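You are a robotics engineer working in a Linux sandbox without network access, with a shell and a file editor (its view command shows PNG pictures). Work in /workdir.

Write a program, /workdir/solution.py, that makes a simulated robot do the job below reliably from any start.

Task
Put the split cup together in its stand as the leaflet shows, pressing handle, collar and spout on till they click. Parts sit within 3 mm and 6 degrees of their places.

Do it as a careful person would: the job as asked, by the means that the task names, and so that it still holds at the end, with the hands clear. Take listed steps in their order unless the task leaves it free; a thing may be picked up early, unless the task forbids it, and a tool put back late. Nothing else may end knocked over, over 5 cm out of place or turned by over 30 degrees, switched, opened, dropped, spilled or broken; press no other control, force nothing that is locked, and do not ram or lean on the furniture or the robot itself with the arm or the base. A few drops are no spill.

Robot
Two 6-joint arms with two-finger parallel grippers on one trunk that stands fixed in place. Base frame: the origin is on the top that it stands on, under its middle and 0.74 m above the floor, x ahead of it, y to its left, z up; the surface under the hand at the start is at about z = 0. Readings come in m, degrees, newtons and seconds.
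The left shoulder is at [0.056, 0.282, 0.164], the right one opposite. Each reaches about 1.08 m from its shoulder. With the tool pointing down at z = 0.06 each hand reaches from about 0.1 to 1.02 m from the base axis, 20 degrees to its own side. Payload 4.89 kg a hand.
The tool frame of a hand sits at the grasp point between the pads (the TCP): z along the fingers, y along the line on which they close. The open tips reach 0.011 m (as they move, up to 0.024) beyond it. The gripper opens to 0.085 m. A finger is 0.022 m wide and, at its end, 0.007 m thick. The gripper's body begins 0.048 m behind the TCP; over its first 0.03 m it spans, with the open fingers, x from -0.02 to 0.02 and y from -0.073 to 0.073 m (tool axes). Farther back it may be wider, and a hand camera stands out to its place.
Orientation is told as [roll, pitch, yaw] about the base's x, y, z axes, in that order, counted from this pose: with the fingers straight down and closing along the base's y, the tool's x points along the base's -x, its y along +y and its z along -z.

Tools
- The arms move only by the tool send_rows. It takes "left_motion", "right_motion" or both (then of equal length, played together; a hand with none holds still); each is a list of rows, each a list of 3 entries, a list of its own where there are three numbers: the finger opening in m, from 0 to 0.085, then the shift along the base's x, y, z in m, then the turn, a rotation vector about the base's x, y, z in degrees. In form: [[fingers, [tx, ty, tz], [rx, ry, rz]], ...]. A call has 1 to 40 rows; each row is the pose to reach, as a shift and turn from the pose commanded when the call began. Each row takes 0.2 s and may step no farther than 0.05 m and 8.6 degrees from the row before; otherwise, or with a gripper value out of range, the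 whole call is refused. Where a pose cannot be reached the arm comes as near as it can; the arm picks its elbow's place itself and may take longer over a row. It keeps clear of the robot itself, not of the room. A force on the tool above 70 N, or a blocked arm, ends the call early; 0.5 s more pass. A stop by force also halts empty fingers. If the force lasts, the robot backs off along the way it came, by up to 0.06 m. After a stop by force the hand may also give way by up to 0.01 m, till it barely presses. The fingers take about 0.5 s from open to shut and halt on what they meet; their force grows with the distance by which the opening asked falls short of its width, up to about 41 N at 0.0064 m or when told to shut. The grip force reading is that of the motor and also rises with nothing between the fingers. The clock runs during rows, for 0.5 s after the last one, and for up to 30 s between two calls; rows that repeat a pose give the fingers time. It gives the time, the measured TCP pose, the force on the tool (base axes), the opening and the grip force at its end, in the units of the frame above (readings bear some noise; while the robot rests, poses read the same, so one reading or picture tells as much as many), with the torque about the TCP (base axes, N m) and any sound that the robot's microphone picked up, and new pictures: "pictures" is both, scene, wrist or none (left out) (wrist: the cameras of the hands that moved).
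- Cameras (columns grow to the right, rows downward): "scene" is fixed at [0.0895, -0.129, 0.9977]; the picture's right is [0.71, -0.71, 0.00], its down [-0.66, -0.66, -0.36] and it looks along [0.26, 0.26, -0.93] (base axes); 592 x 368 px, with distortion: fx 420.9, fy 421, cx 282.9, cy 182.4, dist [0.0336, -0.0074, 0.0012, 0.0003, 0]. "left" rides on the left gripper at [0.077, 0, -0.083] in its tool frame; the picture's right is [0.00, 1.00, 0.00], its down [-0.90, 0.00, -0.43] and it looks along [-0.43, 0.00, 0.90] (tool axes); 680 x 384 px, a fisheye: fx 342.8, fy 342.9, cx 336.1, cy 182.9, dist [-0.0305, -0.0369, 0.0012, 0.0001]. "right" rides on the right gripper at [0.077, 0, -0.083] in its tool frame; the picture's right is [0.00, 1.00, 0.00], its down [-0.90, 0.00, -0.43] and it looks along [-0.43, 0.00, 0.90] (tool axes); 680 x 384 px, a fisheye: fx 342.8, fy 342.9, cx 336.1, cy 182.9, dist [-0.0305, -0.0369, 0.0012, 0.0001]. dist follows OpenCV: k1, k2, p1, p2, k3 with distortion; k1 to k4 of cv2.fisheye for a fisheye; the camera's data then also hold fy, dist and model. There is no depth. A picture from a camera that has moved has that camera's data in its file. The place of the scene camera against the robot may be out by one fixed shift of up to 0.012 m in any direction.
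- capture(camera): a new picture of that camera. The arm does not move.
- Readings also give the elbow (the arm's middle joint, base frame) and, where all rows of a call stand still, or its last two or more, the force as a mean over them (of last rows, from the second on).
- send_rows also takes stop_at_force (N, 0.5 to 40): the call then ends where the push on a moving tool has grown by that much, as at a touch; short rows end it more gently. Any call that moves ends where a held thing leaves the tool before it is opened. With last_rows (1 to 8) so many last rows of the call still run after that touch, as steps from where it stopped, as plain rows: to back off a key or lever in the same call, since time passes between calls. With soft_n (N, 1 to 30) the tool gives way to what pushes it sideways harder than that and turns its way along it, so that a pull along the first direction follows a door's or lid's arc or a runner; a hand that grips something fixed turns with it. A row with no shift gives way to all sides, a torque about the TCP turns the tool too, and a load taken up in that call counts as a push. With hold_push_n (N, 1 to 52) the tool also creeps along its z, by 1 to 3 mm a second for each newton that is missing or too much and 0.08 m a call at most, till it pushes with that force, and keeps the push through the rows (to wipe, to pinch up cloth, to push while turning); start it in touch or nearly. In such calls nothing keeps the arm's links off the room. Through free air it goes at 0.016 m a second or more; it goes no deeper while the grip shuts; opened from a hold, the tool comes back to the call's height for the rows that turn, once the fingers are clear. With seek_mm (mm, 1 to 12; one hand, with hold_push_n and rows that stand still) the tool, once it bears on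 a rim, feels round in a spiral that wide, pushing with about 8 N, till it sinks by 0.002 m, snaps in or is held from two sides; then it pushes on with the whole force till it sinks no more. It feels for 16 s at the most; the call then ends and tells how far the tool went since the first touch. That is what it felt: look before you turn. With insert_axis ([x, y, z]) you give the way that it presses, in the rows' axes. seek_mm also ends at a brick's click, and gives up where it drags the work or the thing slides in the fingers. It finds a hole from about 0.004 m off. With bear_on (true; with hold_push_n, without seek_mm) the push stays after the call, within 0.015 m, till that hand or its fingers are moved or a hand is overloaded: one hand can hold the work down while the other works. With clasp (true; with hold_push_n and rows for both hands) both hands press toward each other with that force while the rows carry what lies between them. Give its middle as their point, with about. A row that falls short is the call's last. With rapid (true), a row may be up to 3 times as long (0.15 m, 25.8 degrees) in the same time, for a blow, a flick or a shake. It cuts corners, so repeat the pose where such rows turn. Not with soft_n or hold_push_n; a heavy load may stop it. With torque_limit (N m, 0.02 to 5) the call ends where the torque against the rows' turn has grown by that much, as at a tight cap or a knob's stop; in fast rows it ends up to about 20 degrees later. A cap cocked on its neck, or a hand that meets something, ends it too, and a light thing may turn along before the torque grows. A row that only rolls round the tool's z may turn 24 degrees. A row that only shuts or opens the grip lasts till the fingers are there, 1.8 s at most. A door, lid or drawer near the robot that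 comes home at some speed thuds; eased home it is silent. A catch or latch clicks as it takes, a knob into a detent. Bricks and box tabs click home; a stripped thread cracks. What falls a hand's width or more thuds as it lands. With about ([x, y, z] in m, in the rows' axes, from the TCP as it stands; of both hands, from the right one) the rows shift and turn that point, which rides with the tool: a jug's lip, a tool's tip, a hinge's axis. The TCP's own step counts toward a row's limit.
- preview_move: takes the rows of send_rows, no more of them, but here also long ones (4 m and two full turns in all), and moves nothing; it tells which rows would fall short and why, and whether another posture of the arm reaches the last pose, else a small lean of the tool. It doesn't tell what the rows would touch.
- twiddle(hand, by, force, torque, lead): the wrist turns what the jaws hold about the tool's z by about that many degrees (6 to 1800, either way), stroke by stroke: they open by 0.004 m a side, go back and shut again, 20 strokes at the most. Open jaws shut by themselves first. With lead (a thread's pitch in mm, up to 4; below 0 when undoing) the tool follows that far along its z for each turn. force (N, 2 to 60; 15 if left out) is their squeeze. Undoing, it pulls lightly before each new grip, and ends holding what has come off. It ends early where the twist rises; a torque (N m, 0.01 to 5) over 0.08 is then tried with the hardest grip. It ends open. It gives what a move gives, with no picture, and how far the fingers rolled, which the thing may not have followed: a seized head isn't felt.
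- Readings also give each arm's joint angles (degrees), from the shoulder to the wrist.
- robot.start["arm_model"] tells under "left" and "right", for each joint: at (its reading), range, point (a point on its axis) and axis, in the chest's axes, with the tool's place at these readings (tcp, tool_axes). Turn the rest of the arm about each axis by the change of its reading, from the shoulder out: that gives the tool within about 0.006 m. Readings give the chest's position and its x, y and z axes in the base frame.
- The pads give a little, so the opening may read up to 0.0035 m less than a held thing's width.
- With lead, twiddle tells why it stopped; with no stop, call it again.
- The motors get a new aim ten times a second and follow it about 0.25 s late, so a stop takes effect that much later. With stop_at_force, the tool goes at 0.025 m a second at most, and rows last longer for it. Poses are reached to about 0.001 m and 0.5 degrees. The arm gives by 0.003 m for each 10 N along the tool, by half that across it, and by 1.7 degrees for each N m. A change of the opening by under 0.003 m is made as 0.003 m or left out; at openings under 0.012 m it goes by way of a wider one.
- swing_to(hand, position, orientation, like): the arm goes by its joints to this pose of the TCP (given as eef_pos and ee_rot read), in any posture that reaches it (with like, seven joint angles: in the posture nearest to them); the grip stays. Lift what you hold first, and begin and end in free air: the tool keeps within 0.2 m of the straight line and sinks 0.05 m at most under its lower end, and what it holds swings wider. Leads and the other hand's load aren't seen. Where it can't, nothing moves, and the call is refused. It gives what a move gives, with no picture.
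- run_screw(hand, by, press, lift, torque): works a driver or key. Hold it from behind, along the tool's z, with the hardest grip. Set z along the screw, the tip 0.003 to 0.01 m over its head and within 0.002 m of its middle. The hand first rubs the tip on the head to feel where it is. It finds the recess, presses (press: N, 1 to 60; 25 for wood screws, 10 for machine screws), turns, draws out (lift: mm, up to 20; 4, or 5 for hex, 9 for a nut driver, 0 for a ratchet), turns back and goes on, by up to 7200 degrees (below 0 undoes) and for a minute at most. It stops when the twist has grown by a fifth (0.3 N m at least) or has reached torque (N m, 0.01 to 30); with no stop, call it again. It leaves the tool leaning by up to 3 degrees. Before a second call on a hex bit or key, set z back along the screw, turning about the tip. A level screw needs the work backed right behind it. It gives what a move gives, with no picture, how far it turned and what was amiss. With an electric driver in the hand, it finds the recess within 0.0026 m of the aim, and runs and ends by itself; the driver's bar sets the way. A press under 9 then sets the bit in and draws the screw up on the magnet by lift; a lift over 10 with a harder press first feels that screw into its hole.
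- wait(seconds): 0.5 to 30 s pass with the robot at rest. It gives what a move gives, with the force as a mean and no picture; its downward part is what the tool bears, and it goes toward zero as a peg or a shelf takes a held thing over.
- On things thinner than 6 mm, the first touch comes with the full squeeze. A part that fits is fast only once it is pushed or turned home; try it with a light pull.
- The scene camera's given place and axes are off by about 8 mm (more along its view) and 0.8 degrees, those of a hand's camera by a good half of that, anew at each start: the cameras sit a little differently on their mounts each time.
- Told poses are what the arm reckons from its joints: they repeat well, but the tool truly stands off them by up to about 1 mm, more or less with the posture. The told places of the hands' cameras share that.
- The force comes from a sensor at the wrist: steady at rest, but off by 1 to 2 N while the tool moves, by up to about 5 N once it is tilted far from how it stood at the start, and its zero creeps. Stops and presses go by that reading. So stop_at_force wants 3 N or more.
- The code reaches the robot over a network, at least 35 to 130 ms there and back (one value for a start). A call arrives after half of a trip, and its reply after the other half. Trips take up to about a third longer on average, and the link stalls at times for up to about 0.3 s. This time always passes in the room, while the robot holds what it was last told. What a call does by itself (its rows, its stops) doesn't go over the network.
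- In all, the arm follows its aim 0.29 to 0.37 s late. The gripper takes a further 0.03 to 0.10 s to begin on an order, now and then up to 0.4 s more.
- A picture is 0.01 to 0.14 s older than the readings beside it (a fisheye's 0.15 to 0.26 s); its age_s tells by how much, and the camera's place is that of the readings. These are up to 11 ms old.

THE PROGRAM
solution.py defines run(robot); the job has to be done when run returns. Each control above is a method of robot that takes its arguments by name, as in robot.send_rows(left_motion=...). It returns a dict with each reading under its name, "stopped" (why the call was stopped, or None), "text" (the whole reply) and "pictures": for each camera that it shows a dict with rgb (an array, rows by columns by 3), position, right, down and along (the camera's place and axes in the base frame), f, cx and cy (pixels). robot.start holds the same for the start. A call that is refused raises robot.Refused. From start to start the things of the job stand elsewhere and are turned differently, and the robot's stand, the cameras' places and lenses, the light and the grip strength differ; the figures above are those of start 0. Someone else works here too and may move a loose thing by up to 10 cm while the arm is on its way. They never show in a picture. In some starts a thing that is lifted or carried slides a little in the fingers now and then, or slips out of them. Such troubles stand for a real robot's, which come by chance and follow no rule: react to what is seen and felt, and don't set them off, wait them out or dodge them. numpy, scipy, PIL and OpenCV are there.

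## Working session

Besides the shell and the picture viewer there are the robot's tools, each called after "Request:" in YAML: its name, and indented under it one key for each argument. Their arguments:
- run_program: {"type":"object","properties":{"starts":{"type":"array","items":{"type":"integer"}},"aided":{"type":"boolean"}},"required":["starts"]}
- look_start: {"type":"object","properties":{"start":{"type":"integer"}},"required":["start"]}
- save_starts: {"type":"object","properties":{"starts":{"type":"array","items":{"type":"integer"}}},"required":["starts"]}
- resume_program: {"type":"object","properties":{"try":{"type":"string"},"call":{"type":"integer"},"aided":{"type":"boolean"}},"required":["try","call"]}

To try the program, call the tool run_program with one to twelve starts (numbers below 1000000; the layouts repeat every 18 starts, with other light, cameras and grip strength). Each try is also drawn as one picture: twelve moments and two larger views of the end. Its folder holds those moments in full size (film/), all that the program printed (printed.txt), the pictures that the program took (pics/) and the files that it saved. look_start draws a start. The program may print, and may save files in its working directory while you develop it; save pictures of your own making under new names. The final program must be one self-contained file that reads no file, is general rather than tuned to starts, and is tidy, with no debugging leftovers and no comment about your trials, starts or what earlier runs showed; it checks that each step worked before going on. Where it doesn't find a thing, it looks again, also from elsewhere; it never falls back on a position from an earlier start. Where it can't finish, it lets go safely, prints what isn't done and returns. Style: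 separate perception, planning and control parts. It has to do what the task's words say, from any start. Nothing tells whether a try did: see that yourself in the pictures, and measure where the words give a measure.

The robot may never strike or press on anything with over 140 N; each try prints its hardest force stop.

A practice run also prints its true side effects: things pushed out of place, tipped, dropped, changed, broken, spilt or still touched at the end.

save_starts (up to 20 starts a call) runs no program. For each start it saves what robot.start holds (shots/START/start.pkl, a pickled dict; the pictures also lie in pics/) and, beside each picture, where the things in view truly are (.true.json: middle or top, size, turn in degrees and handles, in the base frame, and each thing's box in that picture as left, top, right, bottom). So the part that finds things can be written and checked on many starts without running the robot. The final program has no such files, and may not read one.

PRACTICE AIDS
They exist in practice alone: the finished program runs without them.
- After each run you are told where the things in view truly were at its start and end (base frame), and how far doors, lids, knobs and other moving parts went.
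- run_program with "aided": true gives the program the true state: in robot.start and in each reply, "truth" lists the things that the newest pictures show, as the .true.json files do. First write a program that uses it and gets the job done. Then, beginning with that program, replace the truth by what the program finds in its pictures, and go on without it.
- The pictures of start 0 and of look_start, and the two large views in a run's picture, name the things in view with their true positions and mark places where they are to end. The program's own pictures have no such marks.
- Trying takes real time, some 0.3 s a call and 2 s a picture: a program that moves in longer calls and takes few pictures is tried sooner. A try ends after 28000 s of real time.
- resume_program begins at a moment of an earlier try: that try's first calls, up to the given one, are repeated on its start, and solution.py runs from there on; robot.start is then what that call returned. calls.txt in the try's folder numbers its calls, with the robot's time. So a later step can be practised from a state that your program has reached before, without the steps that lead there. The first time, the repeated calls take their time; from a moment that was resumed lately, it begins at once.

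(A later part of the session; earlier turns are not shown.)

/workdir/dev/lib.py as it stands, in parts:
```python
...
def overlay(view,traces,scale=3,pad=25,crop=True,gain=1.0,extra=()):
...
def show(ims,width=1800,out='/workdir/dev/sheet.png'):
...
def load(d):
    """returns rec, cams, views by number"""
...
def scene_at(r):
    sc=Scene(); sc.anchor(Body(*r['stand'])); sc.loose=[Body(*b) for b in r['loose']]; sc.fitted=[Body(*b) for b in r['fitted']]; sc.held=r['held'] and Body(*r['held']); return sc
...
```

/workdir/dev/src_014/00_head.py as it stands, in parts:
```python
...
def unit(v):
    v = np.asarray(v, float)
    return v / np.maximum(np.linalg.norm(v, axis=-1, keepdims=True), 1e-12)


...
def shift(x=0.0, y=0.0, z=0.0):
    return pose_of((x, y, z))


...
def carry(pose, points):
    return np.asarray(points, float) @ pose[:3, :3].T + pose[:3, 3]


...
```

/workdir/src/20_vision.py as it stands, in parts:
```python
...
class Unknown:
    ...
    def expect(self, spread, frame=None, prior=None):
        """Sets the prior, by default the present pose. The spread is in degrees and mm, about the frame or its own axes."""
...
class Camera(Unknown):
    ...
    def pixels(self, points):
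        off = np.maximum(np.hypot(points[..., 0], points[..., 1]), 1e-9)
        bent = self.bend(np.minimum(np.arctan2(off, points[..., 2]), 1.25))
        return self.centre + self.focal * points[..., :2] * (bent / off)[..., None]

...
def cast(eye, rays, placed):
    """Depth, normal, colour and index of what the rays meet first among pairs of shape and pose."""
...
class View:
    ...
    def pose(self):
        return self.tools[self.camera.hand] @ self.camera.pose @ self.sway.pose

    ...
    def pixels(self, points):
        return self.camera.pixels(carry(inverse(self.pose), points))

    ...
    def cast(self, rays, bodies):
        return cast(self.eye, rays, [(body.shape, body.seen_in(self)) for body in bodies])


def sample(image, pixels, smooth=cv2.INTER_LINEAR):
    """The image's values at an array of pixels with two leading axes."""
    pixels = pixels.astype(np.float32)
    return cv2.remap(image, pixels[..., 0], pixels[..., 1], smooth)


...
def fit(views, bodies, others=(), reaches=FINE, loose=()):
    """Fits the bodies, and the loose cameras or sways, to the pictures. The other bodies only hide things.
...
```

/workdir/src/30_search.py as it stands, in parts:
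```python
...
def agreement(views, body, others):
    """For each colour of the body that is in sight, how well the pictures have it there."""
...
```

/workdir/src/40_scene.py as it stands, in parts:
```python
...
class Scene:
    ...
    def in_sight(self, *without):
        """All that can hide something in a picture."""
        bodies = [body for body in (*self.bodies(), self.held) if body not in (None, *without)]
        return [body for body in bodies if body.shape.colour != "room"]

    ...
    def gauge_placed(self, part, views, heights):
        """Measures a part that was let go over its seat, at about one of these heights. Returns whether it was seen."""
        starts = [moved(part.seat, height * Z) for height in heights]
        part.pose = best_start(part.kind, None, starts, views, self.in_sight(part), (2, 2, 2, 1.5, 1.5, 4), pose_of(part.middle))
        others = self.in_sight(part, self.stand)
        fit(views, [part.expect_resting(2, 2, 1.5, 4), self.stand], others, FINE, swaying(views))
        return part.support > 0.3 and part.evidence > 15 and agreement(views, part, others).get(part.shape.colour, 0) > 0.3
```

Request:
run_program:
  starts: [42,44,47,49,50,51,52,53,54]
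  aided: true

```text
start 42: the program ran to its end; ended at 669 s after 342 calls; force stops 0; side effects: none; picture: runs/019_start42/film.png
truly, at the start (base frame, m): split cup middle [0.253, 0.259, 0.049], turned 177.0 degrees; long divider middle [0.284, -0.14, 0.047], turned -90.0 degrees; medium divider middle [0.374, -0.14, 0.047], turned -90.0 degrees; medium divider middle [0.464, -0.14, 0.047], turned -90.0 degrees; short divider middle [0.329, -0.27, 0.047], turned -90.0 degrees; short divider middle [0.419, -0.27, 0.047], turned -90.0 degrees; dust lid middle [0.483, 0.06, 0.026], turned -90.0 degrees; cup handle middle [0.195, 0.149, 0.018], turned 51.0 degrees; cup collar middle [0.433, 0.272, 0.017], turned 150.0 degrees; cup spout middle [0.448, 0.37, 0.076], turned -90.0 degrees; split cup leaflet middle [0.648, 0.06, 0.133], turned -90.0 degrees; split cup board middle [0.373, 0.06, 0.033], turned -90.0 degrees; cup stand middle [0.343, 0.06, 0.026], turned -90.0 degrees
truly, at the end (base frame, m): split cup middle [0.343, 0.059, 0.063], turned -91.0 degrees; dust lid middle [0.343, 0.059, 0.12], turned -90.0 degrees; cup handle middle [0.342, -0.017, 0.065], turned -92.0 degrees; cup collar middle [0.343, 0.059, 0.103], turned 149.0 degrees; cup spout middle [0.344, 0.125, 0.094], turned -91.0 degrees; cup stand middle [0.343, 0.06, 0.026], turned -90.0 degrees; split cup board middle [0.373, 0.06, 0.033], turned -90.0 degrees; split cup leaflet middle [0.648, 0.06, 0.133], turned -90.0 degrees
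solution.py:2096: UserWarning: Gimbal lock detected. Setting third angle to zero since it is not possible to uniquely determine all angles.
  if after: after(self, r, _tm.process_time() - t0, *a, **k)
The cup is put together.

start 44: the program ran to its end; ended at 752 s after 353 calls; force stops 0; side effects: none; picture: runs/019_start44/film.png
truly, at the start (base frame, m): split cup middle [0.304, 0.463, 0.049], turned -170.0 degrees; long divider middle [0.284, -0.14, 0.047], turned -90.0 degrees; medium divider middle [0.374, -0.14, 0.047], turned -90.0 degrees; medium divider middle [0.464, -0.14, 0.047], turned -90.0 degrees; short divider middle [0.329, -0.27, 0.047], turned -90.0 degrees; short divider middle [0.419, -0.27, 0.047], turned -90.0 degrees; dust lid middle [0.483, 0.06, 0.026], turned -90.0 degrees; cup handle middle [0.216, 0.216, 0.017], turned -90.0 degrees; cup collar middle [0.435, 0.221, 0.017], turned -16.0 degrees; cup spout middle [0.448, 0.37, 0.076], turned -90.0 degrees; split cup leaflet middle [0.648, 0.06, 0.133], turned -90.0 degrees; split cup board middle [0.373, 0.06, 0.033], turned -90.0 degrees; cup stand middle [0.343, 0.06, 0.026], turned -90.0 degrees
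truly, at the end (base frame, m): split cup middle [0.344, 0.06, 0.063], turned -90.0 degrees; dust lid middle [0.344, 0.06, 0.12], turned -88.0 degrees; cup handle middle [0.344, -0.016, 0.065], turned -90.0 degrees; cup collar middle [0.344, 0.06, 0.103], turned -20.0 degrees; cup spout middle [0.344, 0.126, 0.094], turned -90.0 degrees; cup stand middle [0.343, 0.06, 0.026], turned -90.0 degrees; split cup board middle [0.373, 0.06, 0.033], turned -90.0 degrees; split cup leaflet middle [0.648, 0.06, 0.133], turned -90.0 degrees
Trying again, as the part slipped out of the fingers.
The cup is put together.

start 47: the program ran to its end; ended at 653 s after 331 calls; force stops 0; side effects: none; picture: runs/019_start47/film.png
truly, at the start (base frame, m): split cup middle [0.281, 0.31, 0.049], turned -93.0 degrees; long divider middle [0.234, -0.14, 0.047], turned -90.0 degrees; medium divider middle [0.324, -0.14, 0.047], turned -90.0 degrees; medium divider middle [0.414, -0.14, 0.047], turned -90.0 degrees; short divider middle [0.279, -0.27, 0.047], turned -90.0 degrees; short divider middle [0.369, -0.27, 0.047], turned -90.0 degrees; dust lid middle [0.441, -0.035, 0.025], turned 179.0 degrees; cup handle middle [0.169, 0.286, 0.018], turned 80.0 degrees; cup collar middle [0.408, 0.266, 0.017], turned 17.0 degrees; cup spout middle [0.398, 0.37, 0.076], turned -90.0 degrees; split cup leaflet middle [0.598, 0.06, 0.133], turned -90.0 degrees
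truly, at the end (base frame, m): split cup middle [0.293, 0.059, 0.063], turned -90.0 degrees; dust lid middle [0.293, 0.06, 0.12], turned 178.0 degrees; cup handle middle [0.294, -0.017, 0.065], turned -89.0 degrees; cup collar middle [0.293, 0.059, 0.103], turned 17.0 degrees; cup spout middle [0.293, 0.125, 0.094], turned -90.0 degrees; split cup leaflet middle [0.598, 0.06, 0.133], turned -90.0 degrees; cup stand middle [0.293, 0.06, 0.026], turned -90.0 degrees; split cup board middle [0.323, 0.06, 0.033], turned -90.0 degrees
The cup is put together.

start 49: the program ran to its end; ended at 1318 s after 865 calls; force stops 0; side effects: none; picture: runs/019_start49/film.png
truly, at the start (base frame, m): split cup middle [0.134, 0.21, 0.046], turned 101.0 degrees; long divider middle [0.234, -0.14, 0.047], turned -90.0 degrees; medium divider middle [0.324, -0.14, 0.047], turned -90.0 degrees; medium divider middle [0.414, -0.14, 0.047], turned -90.0 degrees; short divider middle [0.279, -0.27, 0.047], turned -90.0 degrees; short divider middle [0.369, -0.27, 0.047], turned -90.0 degrees; dust lid middle [0.433, 0.06, 0.026], turned -90.0 degrees; cup handle middle [0.188, 0.429, 0.018], turned -26.0 degrees; cup collar middle [0.328, 0.226, 0.017], turned 132.0 degrees; cup spout middle [0.398, 0.37, 0.076], turned -90.0 degrees; split cup leaflet middle [0.598, 0.06, 0.133], turned -90.0 degrees; split cup board middle [0.323, 0.06, 0.033], turned -90.0 degrees; cup stand middle [0.293, 0.06, 0.026], turned -90.0 degrees
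truly, at the end (base frame, m): split cup middle [0.294, 0.06, 0.063], turned -90.0 degrees; long divider middle [0.294, 0.061, 0.065], turned -90.0 degrees; medium divider middle [0.281, 0.061, 0.065], turned -90.0 degrees; medium divider middle [0.307, 0.061, 0.065], turned -90.0 degrees; short divider middle [0.254, 0.203, 0.02], turned -90.0 degrees; short divider middle [0.32, 0.059, 0.065], turned -91.0 degrees; dust lid middle [0.433, 0.06, 0.026], turned -90.0 degrees; cup handle middle [0.188, 0.429, 0.018], turned -26.0 degrees; cup collar middle [0.328, 0.226, 0.017], turned 132.0 degrees; cup spout middle [0.398, 0.37, 0.076], turned -90.0 degrees; split cup leaflet middle [0.598, 0.06, 0.133], turned -90.0 degrees; cup stand middle [0.293, 0.06, 0.026], turned -90.0 degrees; split cup board middle [0.323, 0.06, 0.033], turned -90.0 degrees
Trying again, as the short divider does not go home.
Trying again, as the short divider can't be made out in the hand.
Trying again, as the short divider can't be made out in the hand.
Trying again, as the right arm did not get through (stopped in row 5 (right hand): the arm was blocked (forearm on something outside); the commanded pose is now the measured one).
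Trying again, as the short divider does not go in.
Trying again, as the short divider does not go in.
Trying again, as the short divider does not go in.
Trying again, as the short divider does not go in.
Trying again, as the short divider does not go in.
Trying again, as the short divider does not go in.
Stopped, as the short divider could not be fitted.
Not fitted: short divider, short divider, handle, collar, spout, lid

start 50: the program ran to its end; ended at 670 s after 324 calls; force stops 0; side effects: none; picture: runs/019_start50/film.png
truly, at the start (base frame, m): split cup middle [0.185, 0.159, 0.047], turned -94.0 degrees; long divider middle [0.284, -0.19, 0.047], turned -90.0 degrees; medium divider middle [0.374, -0.19, 0.047], turned -90.0 degrees; medium divider middle [0.464, -0.19, 0.047], turned -90.0 degrees; short divider middle [0.329, -0.32, 0.047], turned -90.0 degrees; short divider middle [0.419, -0.32, 0.047], turned -90.0 degrees; dust lid middle [0.483, 0.01, 0.026], turned -90.0 degrees; cup handle middle [0.224, 0.395, 0.018], turned 69.0 degrees; cup collar middle [0.468, 0.177, 0.017], turned -95.0 degrees; cup spout middle [0.448, 0.32, 0.076], turned -90.0 degrees; split cup leaflet middle [0.648, 0.01, 0.133], turned -90.0 degrees; split cup board middle [0.373, 0.01, 0.033], turned -90.0 degrees; cup stand middle [0.343, 0.01, 0.026], turned -90.0 degrees
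truly, at the end (base frame, m): split cup middle [0.343, 0.009, 0.063], turned -90.0 degrees; dust lid middle [0.343, 0.009, 0.12], turned -88.0 degrees; cup handle middle [0.344, -0.067, 0.065], turned -90.0 degrees; cup collar middle [0.343, 0.009, 0.103], turned -95.0 degrees; cup spout middle [0.343, 0.075, 0.094], turned -90.0 degrees; cup stand middle [0.343, 0.01, 0.026], turned -90.0 degrees; split cup board middle [0.373, 0.01, 0.033], turned -90.0 degrees; split cup leaflet middle [0.648, 0.01, 0.133], turned -90.0 degrees
The cup is put together.

start 51: the program ran to its end; ended at 873 s after 403 calls; force stops 0; side effects: none; picture: runs/019_start51/film.png
truly, at the start (base frame, m): split cup middle [0.208, 0.261, 0.049], turned 10.0 degrees; long divider middle [0.234, -0.14, 0.047], turned -90.0 degrees; medium divider middle [0.324, -0.14, 0.047], turned -90.0 degrees; medium divider middle [0.414, -0.14, 0.047], turned -90.0 degrees; short divider middle [0.279, -0.27, 0.047], turned -90.0 degrees; short divider middle [0.369, -0.27, 0.047], turned -90.0 degrees; dust lid middle [0.433, 0.06, 0.026], turned -90.0 degrees; cup handle middle [0.167, 0.376, 0.018], turned -4.0 degrees; cup collar middle [0.413, 0.271, 0.017], turned -154.0 degrees; cup spout middle [0.398, 0.37, 0.076], turned -90.0 degrees; split cup leaflet middle [0.598, 0.06, 0.133], turned -90.0 degrees
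truly, at the end (base frame, m): split cup middle [0.293, 0.059, 0.063], turned -90.0 degrees; dust lid middle [0.293, 0.059, 0.12], turned -90.0 degrees; cup handle middle [0.294, -0.017, 0.065], turned -90.0 degrees; cup collar middle [0.293, 0.059, 0.103], turned -154.0 degrees; cup spout middle [0.293, 0.125, 0.094], turned -90.0 degrees; split cup leaflet middle [0.598, 0.06, 0.133], turned -90.0 degrees; cup stand middle [0.293, 0.06, 0.026], turned -90.0 degrees; split cup board middle [0.323, 0.06, 0.033], turned -90.0 degrees
Trying again, as there is no way to take the handle.
Trying again, as the handle has turned in the fingers.
Trying again, as there is no way to pass the handle to the other hand.
solution.py:2096: UserWarning: Gimbal lock detected. Setting third angle to zero since it is not possible to uniquely determine all angles.
  if after: after(self, r, _tm.process_time() - t0, *a, **k)
Trying again, as the handle is not seen where it was.
The cup is put together.

start 52: the program ran to its end; ended at 764 s after 371 calls; force stops 0; side effects: none; picture: runs/019_start52/film.png
truly, at the start (base frame, m): split cup middle [0.192, 0.229, 0.049], turned -51.0 degrees; long divider middle [0.234, -0.14, 0.047], turned -90.0 degrees; medium divider middle [0.324, -0.14, 0.047], turned -90.0 degrees; medium divider middle [0.414, -0.14, 0.047], turned -90.0 degrees; short divider middle [0.279, -0.27, 0.047], turned -90.0 degrees; short divider middle [0.369, -0.27, 0.047], turned -90.0 degrees; dust lid middle [0.433, 0.06, 0.026], turned -90.0 degrees; cup handle middle [0.255, 0.376, 0.018], turned -22.0 degrees; cup collar middle [0.39, 0.236, 0.017], turned -48.0 degrees; cup spout middle [0.398, 0.37, 0.076], turned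 -90.0 degrees; split cup leaflet middle [0.6, 0.058, 0.133], turned -90.0 degrees; split cup board middle [0.323, 0.06, 0.033], turned -90.0 degrees; cup stand middle [0.293, 0.06, 0.026], turned -90.0 degrees
truly, at the end (base frame, m): split cup middle [0.293, 0.06, 0.063], turned -90.0 degrees; dust lid middle [0.293, 0.059, 0.12], turned -92.0 degrees; cup handle middle [0.293, -0.017, 0.065], turned -90.0 degrees; cup collar middle [0.293, 0.06, 0.103], turned -47.0 degrees; cup spout middle [0.294, 0.126, 0.094], turned -88.0 degrees; split cup leaflet middle [0.6, 0.058, 0.133], turned -90.0 degrees; cup stand middle [0.293, 0.06, 0.026], turned -90.0 degrees; split cup board middle [0.323, 0.06, 0.033], turned -90.0 degrees
The cup is put together.

start 53: the program ran to its end; ended at 647 s after 323 calls; force stops 0; side effects: none; picture: runs/019_start53/film.png
truly, at the start (base frame, m): split cup middle [0.215, 0.181, 0.049], turned -141.0 degrees; long divider middle [0.284, -0.19, 0.047], turned -90.0 degrees; medium divider middle [0.374, -0.19, 0.047], turned -90.0 degrees; medium divider middle [0.464, -0.19, 0.047], turned -90.0 degrees; short divider middle [0.329, -0.32, 0.047], turned -90.0 degrees; short divider middle [0.419, -0.32, 0.047], turned -90.0 degrees; dust lid middle [0.483, 0.01, 0.026], turned -90.0 degrees; cup handle middle [0.288, 0.298, 0.018], turned 32.0 degrees; cup collar middle [0.456, 0.217, 0.017], turned 39.0 degrees; cup spout middle [0.448, 0.32, 0.076], turned -90.0 degrees; split cup leaflet middle [0.65, -0.054, 0.133], turned -90.0 degrees; split cup board middle [0.373, 0.01, 0.033], turned -90.0 degrees; cup stand middle [0.343, 0.01, 0.026], turned -90.0 degrees
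truly, at the end (base frame, m): split cup middle [0.343, 0.009, 0.063], turned -90.0 degrees; dust lid middle [0.343, 0.009, 0.12], turned -88.0 degrees; cup handle middle [0.343, -0.067, 0.065], turned -90.0 degrees; cup collar middle [0.343, 0.009, 0.103], turned 39.0 degrees; cup spout middle [0.343, 0.075, 0.094], turned -90.0 degrees; split cup leaflet middle [0.65, -0.054, 0.133], turned -90.0 degrees; cup stand middle [0.343, 0.01, 0.026], turned -90.0 degrees; split cup board middle [0.373, 0.01, 0.033], turned -90.0 degrees
The cup is put together.

start 54: the program ran to its end; ended at 1437 s after 966 calls; force stops 0; side effects: none; picture: runs/019_start54/film.png
truly, at the start (base frame, m): split cup middle [0.215, 0.282, 0.049], turned -74.0 degrees; long divider middle [0.284, -0.14, 0.047], turned -90.0 degrees; medium divider middle [0.374, -0.14, 0.047], turned -90.0 degrees; medium divider middle [0.464, -0.14, 0.047], turned -90.0 degrees; short divider middle [0.329, -0.27, 0.047], turned -90.0 degrees; short divider middle [0.419, -0.27, 0.047], turned -90.0 degrees; dust lid middle [0.483, 0.06, 0.026], turned -90.0 degrees; cup handle middle [0.229, 0.434, 0.018], turned 81.0 degrees; cup collar middle [0.372, 0.228, 0.017], turned 16.0 degrees; cup spout middle [0.448, 0.37, 0.076], turned -90.0 degrees; split cup leaflet middle [0.65, 0.077, 0.133], turned -90.0 degrees; split cup board middle [0.373, 0.06, 0.033], turned -90.0 degrees; cup stand middle [0.343, 0.06, 0.026], turned -90.0 degrees
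truly, at the end (base frame, m): split cup middle [0.344, 0.06, 0.063], turned -91.0 degrees; long divider middle [0.343, 0.06, 0.065], turned -91.0 degrees; medium divider middle [0.357, 0.06, 0.065], turned -91.0 degrees; medium divider middle [0.33, 0.061, 0.065], turned -91.0 degrees; short divider middle [0.331, -0.272, 0.047], turned -90.0 degrees; short divider middle [0.37, 0.061, 0.065], turned -90.0 degrees; dust lid middle [0.483, 0.06, 0.026], turned -90.0 degrees; cup handle middle [0.229, 0.434, 0.018], turned 81.0 degrees; cup collar middle [0.372, 0.228, 0.017], turned 16.0 degrees; cup spout middle [0.448, 0.37, 0.076], turned -90.0 degrees; cup stand middle [0.343, 0.06, 0.026], turned -90.0 degrees; split cup board middle [0.373, 0.06, 0.033], turned -90.0 degrees; split cup leaflet middle [0.65, 0.077, 0.133], turned -90.0 degrees
Trying again, as the short divider does not go home.
Trying again, as the short divider can't be made out in the hand.
Trying again, as the short divider does not go in.
Trying again, as the short divider can't be made out in the hand.
Trying again, as the short divider does not go in.
Trying again, as the short divider does not go in.
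Trying again, as the short divider does not go in.
Trying again, as the short divider does not go in.
Trying again, as the short divider does not go in.
Trying again, as the short divider does not go in.
Stopped, as the short divider could not be fitted.
Not fitted: short divider, short divider, handle, collar, spout, lid
```

```bash
cd /workdir; for s in 49 54; do echo == $s; grep -n -m1 -B26 -A12 "does not go home" runs/019_start$s/log.txt | cut -c1-230; done; cut -c1-260 /tmp/drop.txt | grep -v " ok " ; wc -l /tmp/drop.txt
```

```text
== 49
130-  #142 t=297.4 r n=7 g=12 d=[ -0.3  -1.2 -22.7] r=1  -> [ 371.8 -271.5  119.8] F [0.6, -0.4, -0.3] gap 11.9/0.1 
131-  #143 t=300.2 r n=10 g=12 d=[ -1.1  -0.1 -28. ] r=0 {'stop_at_force': 8} -> [ 370.7 -272.2   91.6] F [0.3, -0.2, -0.2] gap 11.9/0.0 
132-  #144 t=301.7 r n=3 g=0 d=[0. 0. 0.] r=0  -> [ 370.7 -272.2   91.7] F [0.3, 0.0, 0.1] gap 2.6/43.3 
133-  #145 t=305.2 r n=14 g=0 d=[ 0.  0. 45.] r=0 {'stop_at_force': 35} -> [ 370.6 -272.1  136.1] F [0.5, 0.0, -0.3] gap 2.6/43.4 
134-SEAT [318.7 60.0 26.6] rpy [ 0.1 -0.1 90. ] lean 0
135-  #146 t=309.6 r n=17 g=0 d=[-51.9 332.   64.5] r=3  -> [318.2  60.  201.3] F [0.4, 0.1, 0.0] gap 2.6/43.3 
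136-WATCH 0.2s 15 [array([ 44.7, -49.5, 141.8, 120. ,  93.9,   7.2])]
137-HELD v[37, 38] True short divider [-1.2 -0.6 81.9] rpy [179.8  -0.3 179.4] sup 0.63 ev 122 vs truth [-0.2 -0.8  0.9] tilt 1 at [319.0 60.8 119.4] rpy [-0.3  0.5 90.4] mate [292.5 60.1 22.7] rpy [ -0.1   0.  -89.9] 0.69 2.6s
138-  #150 t=315.9 r n=7 g=0 d=[ -0.3  -1.5 -10.5] r=1  -> [318.7  58.5 190.5] F [0.6, 0.1, 0.2] gap 2.6/43.3 
139-HELD v[39, 40] True short divider [-1.4 -0.4 81.6] rpy [179.9  -0.6 179.3] sup 0.47 ev 90 vs truth [-0.3 -0.8  0.4] tilt 0 at [318.5 59.8 108.9] rpy [ 0.3  0.6 90. ] mate [292.7 60.1 22.7] rpy [ -0.1   0.  -89.9] 0.68 0.6s
140-  #154 t=319.6 r n=5 g=0 d=[ 0.1 -0.6 -3.3] r=0  -> [319.2  58.  187.3] F [-0.1, 0.4, 0.4] gap 2.6/43.5 
141-  #155 t=320.7 r n=2 g=0 d=[-0.6  0.2  0. ] r=0  -> [317.6  57.7 187.4] F [0.5, 0.5, 0.3] gap 2.6/43.9 
142-  #156 t=321.8 r n=2 g=0 d=[0.6 0.3 0. ] r=0  -> [318.1  58.4 187. ] F [0.3, 0.2, 0.0] gap 2.6/43.6 
143-  #157 t=322.9 r n=2 g=0 d=[ 0.2 -0.1  0. ] r=0  -> [318.9  57.9 187.1] F [0.0, 0.6, 0.1] gap 2.6/43.9 
144-  #158 t=324.0 r n=2 g=0 d=[-0.4  0.1  0. ] r=0  -> [318.3  58.4 187.1] F [0.7, 0.3, -0.2] gap 2.6/43.1 
145-  #159 t=327.0 r n=11 g=0 d=[  0.   0. -10.] r=0 {'stop_at_force': 6} -> [318.1  58.6 177.2] F [-0.4, 0.5, -0.1] gap 2.6/43.2 
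146-  #160 t=331.9 r n=21 g=0 d=[  0.    0.  -48.9] r=0 {'stop_at_force': 6} -> [318.2  58.4 128.7] F [0.1, 0.7, 0.2] gap 2.6/43.4 
147-LOWER short divider True height 20.4
148-  #161 t=333.5 r n=3 g=12 d=[0. 0. 0.] r=0  -> [318.1  58.4 128.7] F [0.0, 0.4, 0.5] gap 11.9/0.1 
149-  #162 t=336.2 r n=10 g=12 d=[ 0.1 -0.4 50. ] r=0  -> [318.8  58.2 178. ] F [-0.3, 0.0, -0.1] gap 11.9/0.1 
150-PLACED v[41, 42] False short divider [319.0 60.0 25.7] rpy [ -0.   -0.  -90.6] sup 0.30 ev 30 vs truth [-0.  -1.  -1.8] tilt 0
151-  #166 t=342.9 r n=18 g=12 d=[ 101.5 -343.1   91.7] r=89  -> [ 420.1 -285.1  269.7] F [0.2, 0.4, -0.6] gap 11.9/0.1 
152-  #167 t=346.2 l n=13 g=85 d=[ 174.  -106.    51.6] r=55  -> [343.   40.9 307.9] F [-0.6, -1.4, 1.7] gap 85.1/0.1 
153-  #170 t=350.3 l n=10 g=85 d=[-101.8   45.9  -76.5] r=35  -> [241.2  87.  231.7] F [-0.1, -0.3, -0.4] gap 85.1/0.1 
154-  #173 t=355.1 l n=14 g=85 d=[62.2 54.   0. ] r=60  -> [303.5 141.  232.2] F [-0.4, -0.9, -0.2] gap 85.1/0.1 
155-PLACED v[43, 44, 45] False short divider [319.0 60.8 25.8] rpy [ -0.1   0.8 -90.3] sup 0.29 ev 43 vs truth [ 0.  -0.7 -1.7] tilt 0
156:MISHAP the short divider does not go home
157-  #177 t=362.7 l n=17 g=85 d=[116.7 144.   38.1] r=84  -> [419.7 284.9 269.4] F [-0.1, -0.9, 0.4] gap 85.1/0.1 
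158-  #178 t=364.4 r n=5 g=12 d=[-0.   0.   0.1] r=0  -> [ 420.2 -285.   269.7] F [0.2, 0.3, -0.5] gap 11.9/0.1 
159-  #179 t=366.2 l n=5 g=85 d=[0.1 0.  0.2] r=0  -> [419.7 284.9 270.5] F [-0.1, -0.7, 0.2] gap 85.1/0.1 
160-  #180 t=370.8 r n=19 g=12 d=[-137.8   14.  -128.1] r=90  -> [ 281.9 -270.9  142. ] F [0.1, -0.2, 0.3] gap 11.9/0.1 
161-PLAN short divider 0.1s ('right', 'grasp', '[0.0 0.0 83.3] rpy [180.   0. 180.]', 'w', 3.0, 'lean 2')
162-TRACK v46 True short divider [277.0 -271.0 8.1] rpy [ 2.6 -0.4 89.9] sup 0.82 ev 378 vs truth [-1.3 -1.3 -1.5] tilt 2
163-  #183 t=374.3 r n=7 g=12 d=[ -0.   -0.9 -22.6] r=1  -> [ 282.2 -272.2  119.7] F [0.4, 0.1, 0.5] gap 11.9/0.0 
164-  #184 t=377.0 r n=10 g=12 d=[ -1.3   0.3 -28.1] r=0 {'stop_at_force': 8} -> [ 280.9 -272.3   91.2] F [0.1, 0.3, 0.0] gap 11.9/0.0 
165-  #185 t=378.9 r n=3 g=0 d=[0. 0. 0.] r=0  -> [ 280.8 -272.3   91.1] F [-0.3, 0.3, 0.0] gap 2.6/42.9 
166-  #186 t=382.5 r n=14 g=0 d=[ 0.  0. 45.] r=0 {'stop_at_force': 35} -> [ 281.1 -272.1  136.1] F [-0.1, -0.1, -0.6] gap 2.6/43.2 
167-SEAT [318.7 60.2 26.6] rpy [ 0.1 -0.  90.1] lean 0
168-  #187 t=386.7 r n=17 g=0 d=[ 37.8 332.2  64.8] r=2  -> [318.6  60.2 201. ] F [0.4, -0.1, 0.2] gap 2.6/43.5 
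== 54
124-PLACED v[34, 35] True medium divider [331.5 59.4 27.2] rpy [  0.6  -0.4 -90.1] sup 0.56 ev 72 vs truth [ 1.1 -1.4 -0.3] tilt 0
125-  #141 t=294.8 r n=15 g=12 d=[  91.6 -328.3  -37.1] r=2  -> [ 422.2 -270.3  143.8] F [0.0, 0.1, 0.9] gap 12.1/0.2 
126-PLAN short divider 0.1s ('right', 'grasp', '[0.0 0.0 83.3] rpy [180.   0. 180.]', 'w', 3.0, 'lean 2')
127-TRACK v36 True short divider [418.3 -272.4 9.7] rpy [ 1.8  0.7 89.6] sup 0.69 ev 290 vs truth [ 0.5 -2.   0.2] tilt 2
128-  #144 t=298.3 r n=7 g=12 d=[ -0.6  -1.  -22.8] r=0  -> [ 421.8 -270.6  120.6] F [-0.1, 0.6, 0.7] gap 12.1/0.0 
129-  #145 t=301.1 r n=10 g=12 d=[ -0.9  -0.5 -27.8] r=0 {'stop_at_force': 8} -> [ 420.9 -271.1   93.2] F [-0.4, 0.2, 0.3] gap 12.1/0.0 
130-  #146 t=302.8 r n=3 g=0 d=[0. 0. 0.] r=0  -> [ 420.8 -271.1   93.3] F [-0.8, 0.3, 0.3] gap 2.7/43.8 
131-  #147 t=306.4 r n=14 g=0 d=[ 0.  0. 45.] r=0 {'stop_at_force': 35} -> [ 421.  -271.   137.7] F [-0.1, 0.2, -0.2] gap 2.7/43.8 
132-SEAT [369.7 59.5 27.4] rpy [ 0.  -0.  89.7] lean 0
133-  #148 t=310.7 r n=17 g=0 d=[-51.2 330.6  63.7] r=2  -> [369.8  59.4 201.2] F [-0.1, 0.2, 0.4] gap 2.7/43.5 
134-WATCH 0.1s 14 [array([ 39.7, -44.5, 139.5, 123. ,  94.3,   7.4])]
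135-HELD v[37, 38] True short divider [-1.3 -0.1 82.7] rpy [179.1   0.3 179.6] sup 0.53 ev 105 vs truth [-0.7 -0.7  1.1] tilt 0 at [369.9 60.3 118.6] rpy [-0.9 -0.1 89.8] mate [343.7 59.7 23.4] rpy [ -0.    0.  -90.2] 0.63 2.2s
136-  #152 t=316.3 r n=6 g=0 d=[ 1.3 -0.9 -9.5] r=1  -> [371.   58.7 191.9] F [-0.2, 0.5, 0.5] gap 2.7/43.9 
137-HELD v[39, 40] True short divider [-1.4 0.1 82.7] rpy [179.    0.  179.3] sup 0.49 ev 98 vs truth [-0.5 -0.1  1.8] tilt 1 at [369.6 59.7 109.3] rpy [-0.1  0.3 90.1] mate [343.6 59.7 23.4] rpy [ -0.1   0.  -90.2] 0.63 0.7s
138-  #156 t=320.2 r n=5 g=0 d=[ 0.2 -0.5 -3. ] r=0  -> [370.9  58.7 188.9] F [-0.4, 0.2, 0.7] gap 2.7/43.7 
139-  #157 t=323.2 r n=11 g=0 d=[  0.   0. -10.] r=0 {'stop_at_force': 6} -> [371.   58.5 179. ] F [-0.6, 0.6, 0.7] gap 2.7/43.3 
140-  #158 t=328.2 r n=21 g=0 d=[  0.   0. -49.] r=0 {'stop_at_force': 6} -> [370.7  57.8 130. ] F [-1.0, 0.4, 0.4] gap 2.7/43.6 
141-LOWER short divider True height 20.0
142-  #159 t=329.6 r n=3 g=12 d=[0. 0. 0.] r=0  -> [370.7  57.8 129.9] F [0.2, 0.2, 0.9] gap 12.1/0.0 
143-  #160 t=332.4 r n=10 g=12 d=[ 0.8 -0.  50. ] r=0  -> [371.9  57.8 179.8] F [0.0, 0.3, -0.4] gap 12.1/0.1 
144-PLACED v[41, 42] False short divider [369.8 59.2 27.0] rpy [  0.   -0.7 -90.9] sup 0.27 ev 27 vs truth [-0.2 -1.3 -0.5] tilt 0
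145-  #164 t=339.1 r n=18 g=12 d=[  48.2 -342.9   90.1] r=89  -> [ 420.  -284.9  269.8] F [0.3, 0.8, 0.2] gap 12.1/0.0 
146-  #165 t=342.5 l n=13 g=85 d=[190.5 -95.4  51.6] r=55  -> [403.   47.5 318.5] F [-0.1, 0.7, -0.3] gap 85.2/0.0 
147-  #168 t=346.6 l n=10 g=85 d=[-111.3   39.   -74.8] r=35  -> [291.2  86.5 244.1] F [0.3, 0.3, -1.1] gap 85.2/0.0 
148-  #171 t=351.5 l n=14 g=85 d=[62.4 54.3 -0.1] r=60  -> [354.5 141.1 243.7] F [-0.4, 0.1, -0.9] gap 85.2/0.0 
149-PLACED v[43, 44, 45] False short divider [370.0 59.7 26.7] rpy [ -0.1   0.3 -90.4] sup 0.35 ev 52 vs truth [-0.  -1.5 -0.8] tilt 0
150:MISHAP the short divider does not go home
151-  #175 t=358.9 l n=17 g=85 d=[ 65.9 144.1  26.1] r=80  -> [420.4 285.  269.5] F [0.3, -0.1, -1.4] gap 85.2/0.0 
152-  #176 t=363.8 r n=19 g=12 d=[ -87.2   17.2 -125.3] r=90  -> [ 332.7 -267.6  144.9] F [0.0, -0.2, 0.3] gap 12.1/0.1 
153-PLAN short divider 0.1s ('right', 'grasp', '[0.0 0.0 83.3] rpy [180.   0. 180.]', 'w', 3.0, 'lean 3')
154-TRACK v46 True short divider [327.9 -271.0 10.6] rpy [ 2.4  0.4 89.9] sup 0.80 ev 322 vs truth [-0.6 -0.8  1. ] tilt 2
155-  #179 t=367.3 r n=7 g=12 d=[ -0.2  -2.5 -22.9] r=1  -> [ 333.1 -270.3  121.6] F [-0.1, 0.5, 0.3] gap 12.1/0.1 
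156-  #180 t=370.1 r n=10 g=12 d=[ -1.4  -0.2 -27.9] r=0 {'stop_at_force': 8} -> [ 331.3 -270.5   93.6] F [-0.3, 0.4, 0.3] gap 12.1/0.0 
157-  #181 t=371.7 r n=3 g=0 d=[0. 0. 0.] r=0  -> [ 331.3 -270.5   93.6] F [-0.2, 0.2, 0.4] gap 2.7/43.2 
158-  #182 t=375.3 r n=14 g=0 d=[ 0.  0. 45.] r=0 {'stop_at_force': 35} -> [ 331.  -270.5  139.2] F [-0.2, 0.1, -0.3] gap 2.7/43.2 
159-SEAT [369.6 59.6 27.4] rpy [ 0.1 -0.  89.8] lean 0
160-  #183 t=379.6 r n=17 g=0 d=[ 38.5 330.1  62.9] r=2  -> [369.8  59.6 201.8] F [0.1, 0.5, 0.4] gap 2.7/43.7 
161-WATCH 0.1s 14 [array([ 38.29, -40.57, 138.38, 125.75,  94.67,   8.24])]
162-  #184 t=382.9 l n=11 g=85 d=[-185.  -148.9   -2.7] r=40  -> [235.1 136.1 267.2] F [0.6, -0.1, -2.0] gap 85.2/0.0 
2 L2 FAILED the short divider could not be fitted 217s short divider fell at [ 0.283 -0.296  0.011] up [0. 1. 0.] {'there is no way to take the short divider.': 10} 
5 L5 FAILED the medium divider could not be fitted 108s medium divider fell at [0.265 0.192 0.011] up [0. 1. 0.] {'there is no way to take the medium divider.': 10} 
8 L8 FAILED the medium divider could not be fitted 116s medium divider fell at [0.225 0.105 0.011] up [ 0. -1.  0.] {'there is no way to take the medium divider.': 10} 
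13 skip 'cup stand'
15 skip 'cup stand'
20 L2 FAILED the short divider could not be fitted 102s short divider fell at [ 0.318 -0.265  0.011] up [ 0. -1.  0.] {'there is no way to take the short divider.': 10} 
24 L6 FAILED the spout could not be fitted 18s spout fell at [0.407 0.351 0.019] up [ 0.22 -0.96  0.19] {'there is no way to take the spout.': 9} 
25 L7 FAILED the long divider could not be fitted 10s long divider fell at [ 0.168 -0.237  0.011] up [0. 1. 0.] {'there is no way to take the long divider.': 9} 
26 L8 FAILED the short divider could not be fitted 78s short divider fell at [ 0.377 -0.293  0.011] up [ 0. -1.  0.] {'there is no way to take the short divider.': 10} 
28 L10 FAILED the medium divider could not be fitted 110s medium divider fell at [0.228 0.052 0.011] up [0. 1. 0.] {'there is no way to take the medium divider.': 10} 
31 skip 'cup stand'
32 L14 FAILED the short divider could not be fitted 81s short divider fell at [ 0.278 -0.288  0.011] up [0. 1. 0.] {'there is no way to take the short divider.': 10} 
33 skip 'cup stand'
40 L4 FAILED the long divider could not be fitted 30s long divider fell at [ 0.28  -0.077  0.011] up [ 0. -1.  0.] {'there is no way to take the long divider.': 9} 
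45 L9 FAILED the short divider could not be fitted 41s short divider fell at [ 0.365 -0.362  0.011] up [ 0. -1.  0.] {'there is no way to take the short divider.': 10} 
46 L10 FAILED the long divider could not be fitted 62s long divider fell at [ 0.23  -0.194  0.011] up [ 0. -1.  0.] {'there is no way to take the long divider.': 9} 
49 skip 'cup stand'
51 skip 'cup stand'
52 L16 FAILED the short divider could not be fitted 25s short divider fell at [ 0.219 -0.304  0.011] up [0. 1. 0.] {'there is no way to take the short divider.': 10} 
54 L0 FAILED the spout could not be fitted 11s spout fell at [0.431 0.375 0.019] up [ 0.22 -0.96  0.19] {'there is no way to take the spout.': 9} {'HO-han': 1}
58 L4 FAILED the long divider could not be fitted 70s long divider fell at [ 0.181 -0.011  0.011] up [ 0. -1.  0.] {'there is no way to take the long divider.': 9} 
63 L9 FAILED the lid could not be fitted 22s lid fell at [ 0.233 -0.006  0.029] up [ 0.41  0.46 -0.79] {'there is no way to take the lid.': 9} {'HO-han': 1}
66 L12 FAILED the short divider could not be fitted 73s short divider fell at [0.304 0.133 0.011] up [0. 1. 0.] {'there is no way to take the short divider.': 10} 
67 skip 'cup stand'
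69 skip 'cup stand'
70 L16 FAILED the medium divider could not be fitted 56s medium divider fell at [0.417 0.146 0.011] up [ 0. -1.  0.] {'there is no way to take the medium divider.': 10} 
72 /tmp/drop.txt
```

```bash
cd /workdir && cat > dev/m.py <<'E'
exec(open('/workdir/dev/lib.py').read())
ims=[]
for s in (49,54):
    rec,cams,V=load(f'runs/019_start{s}')
    R=[r for k,r in rec if k=='gauge_placed'][4:6]
    for r in R:
        sc=scene_at(r); part=sc.fitted[-1]; views=[V[x[1]] for x in r['args'][1]]
        part.seat=sc.fitted[0].pose@shift(0,.026,.004)
        ok=sc.gauge_placed(part,views,r['args'][2]); others=sc.in_sight(part)
        tr=fit(views,[part.expect(None)],others,(2,))
        print(s,ok,part.support,agreement(views,part,others),[agreement([v],part,others) for v in views])
        for v in views:
            ims.append(overlay(v,tr,4,pad=22,gain=1.3))
            pts=carry(part.pose,part.shape.flesh); px=v.pixels(pts)[None]; own=v.cast(unit(pts-v.eye),[part,*others])[3]==0
            print('   ',v.name,own.sum(),np.median(sample(v.rgb,px)[0][own],0))
show(ims,1800)
E
python3 dev/m.py
```

```text
49 False 0.297029702970297 {np.str_('orange'): np.float32(0.7538626)} [{np.str_('orange'): np.float32(0.75)}, {np.str_('orange'): np.float32(0.75448895)}]
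    v41l 12 [90.6866 44.7422 11.2266]
    v42r 74 [180.1625 108.5977  77.7831]
49 False 0.3103448275862069 {np.str_('orange'): np.float32(0.45307633)} [{np.str_('orange'): np.float32(0.2556171)}, {np.str_('orange'): np.float32(0.6666667)}, {np.str_('orange'): np.float32(0.7270212)}]
    v43l 93 [223.6346 147.1328 110.8097]
    v44l 18 [128.0954  66.7349  14.0314]
    v45l 53 [142.9149  78.2461  37.8971]
54 False 0.26732673267326734 {np.str_('orange'): np.float32(0.4184365)} [{np.str_('orange'): np.float32(0.8750391)}, {np.str_('orange'): np.float32(0.34347185)}]
    v41l 11 [90.0139 38.5391  8.7055]
    v42r 67 [106.8799  59.5938  45.4857]
54 False 0.34459459459459457 {np.str_('orange'): np.float32(0.24470928)} [{np.str_('orange'): np.float32(0.059103023)}, {np.str_('orange'): np.float32(0.6666667)}, {np.str_('orange'): np.float32(0.39814016)}]
    v43l 93 [241.0131 164.1445 130.2737]
    v44l 18 [123.1972  71.8984  15.1703]
    v45l 63 [72.664  54.5859 36.0593]
```

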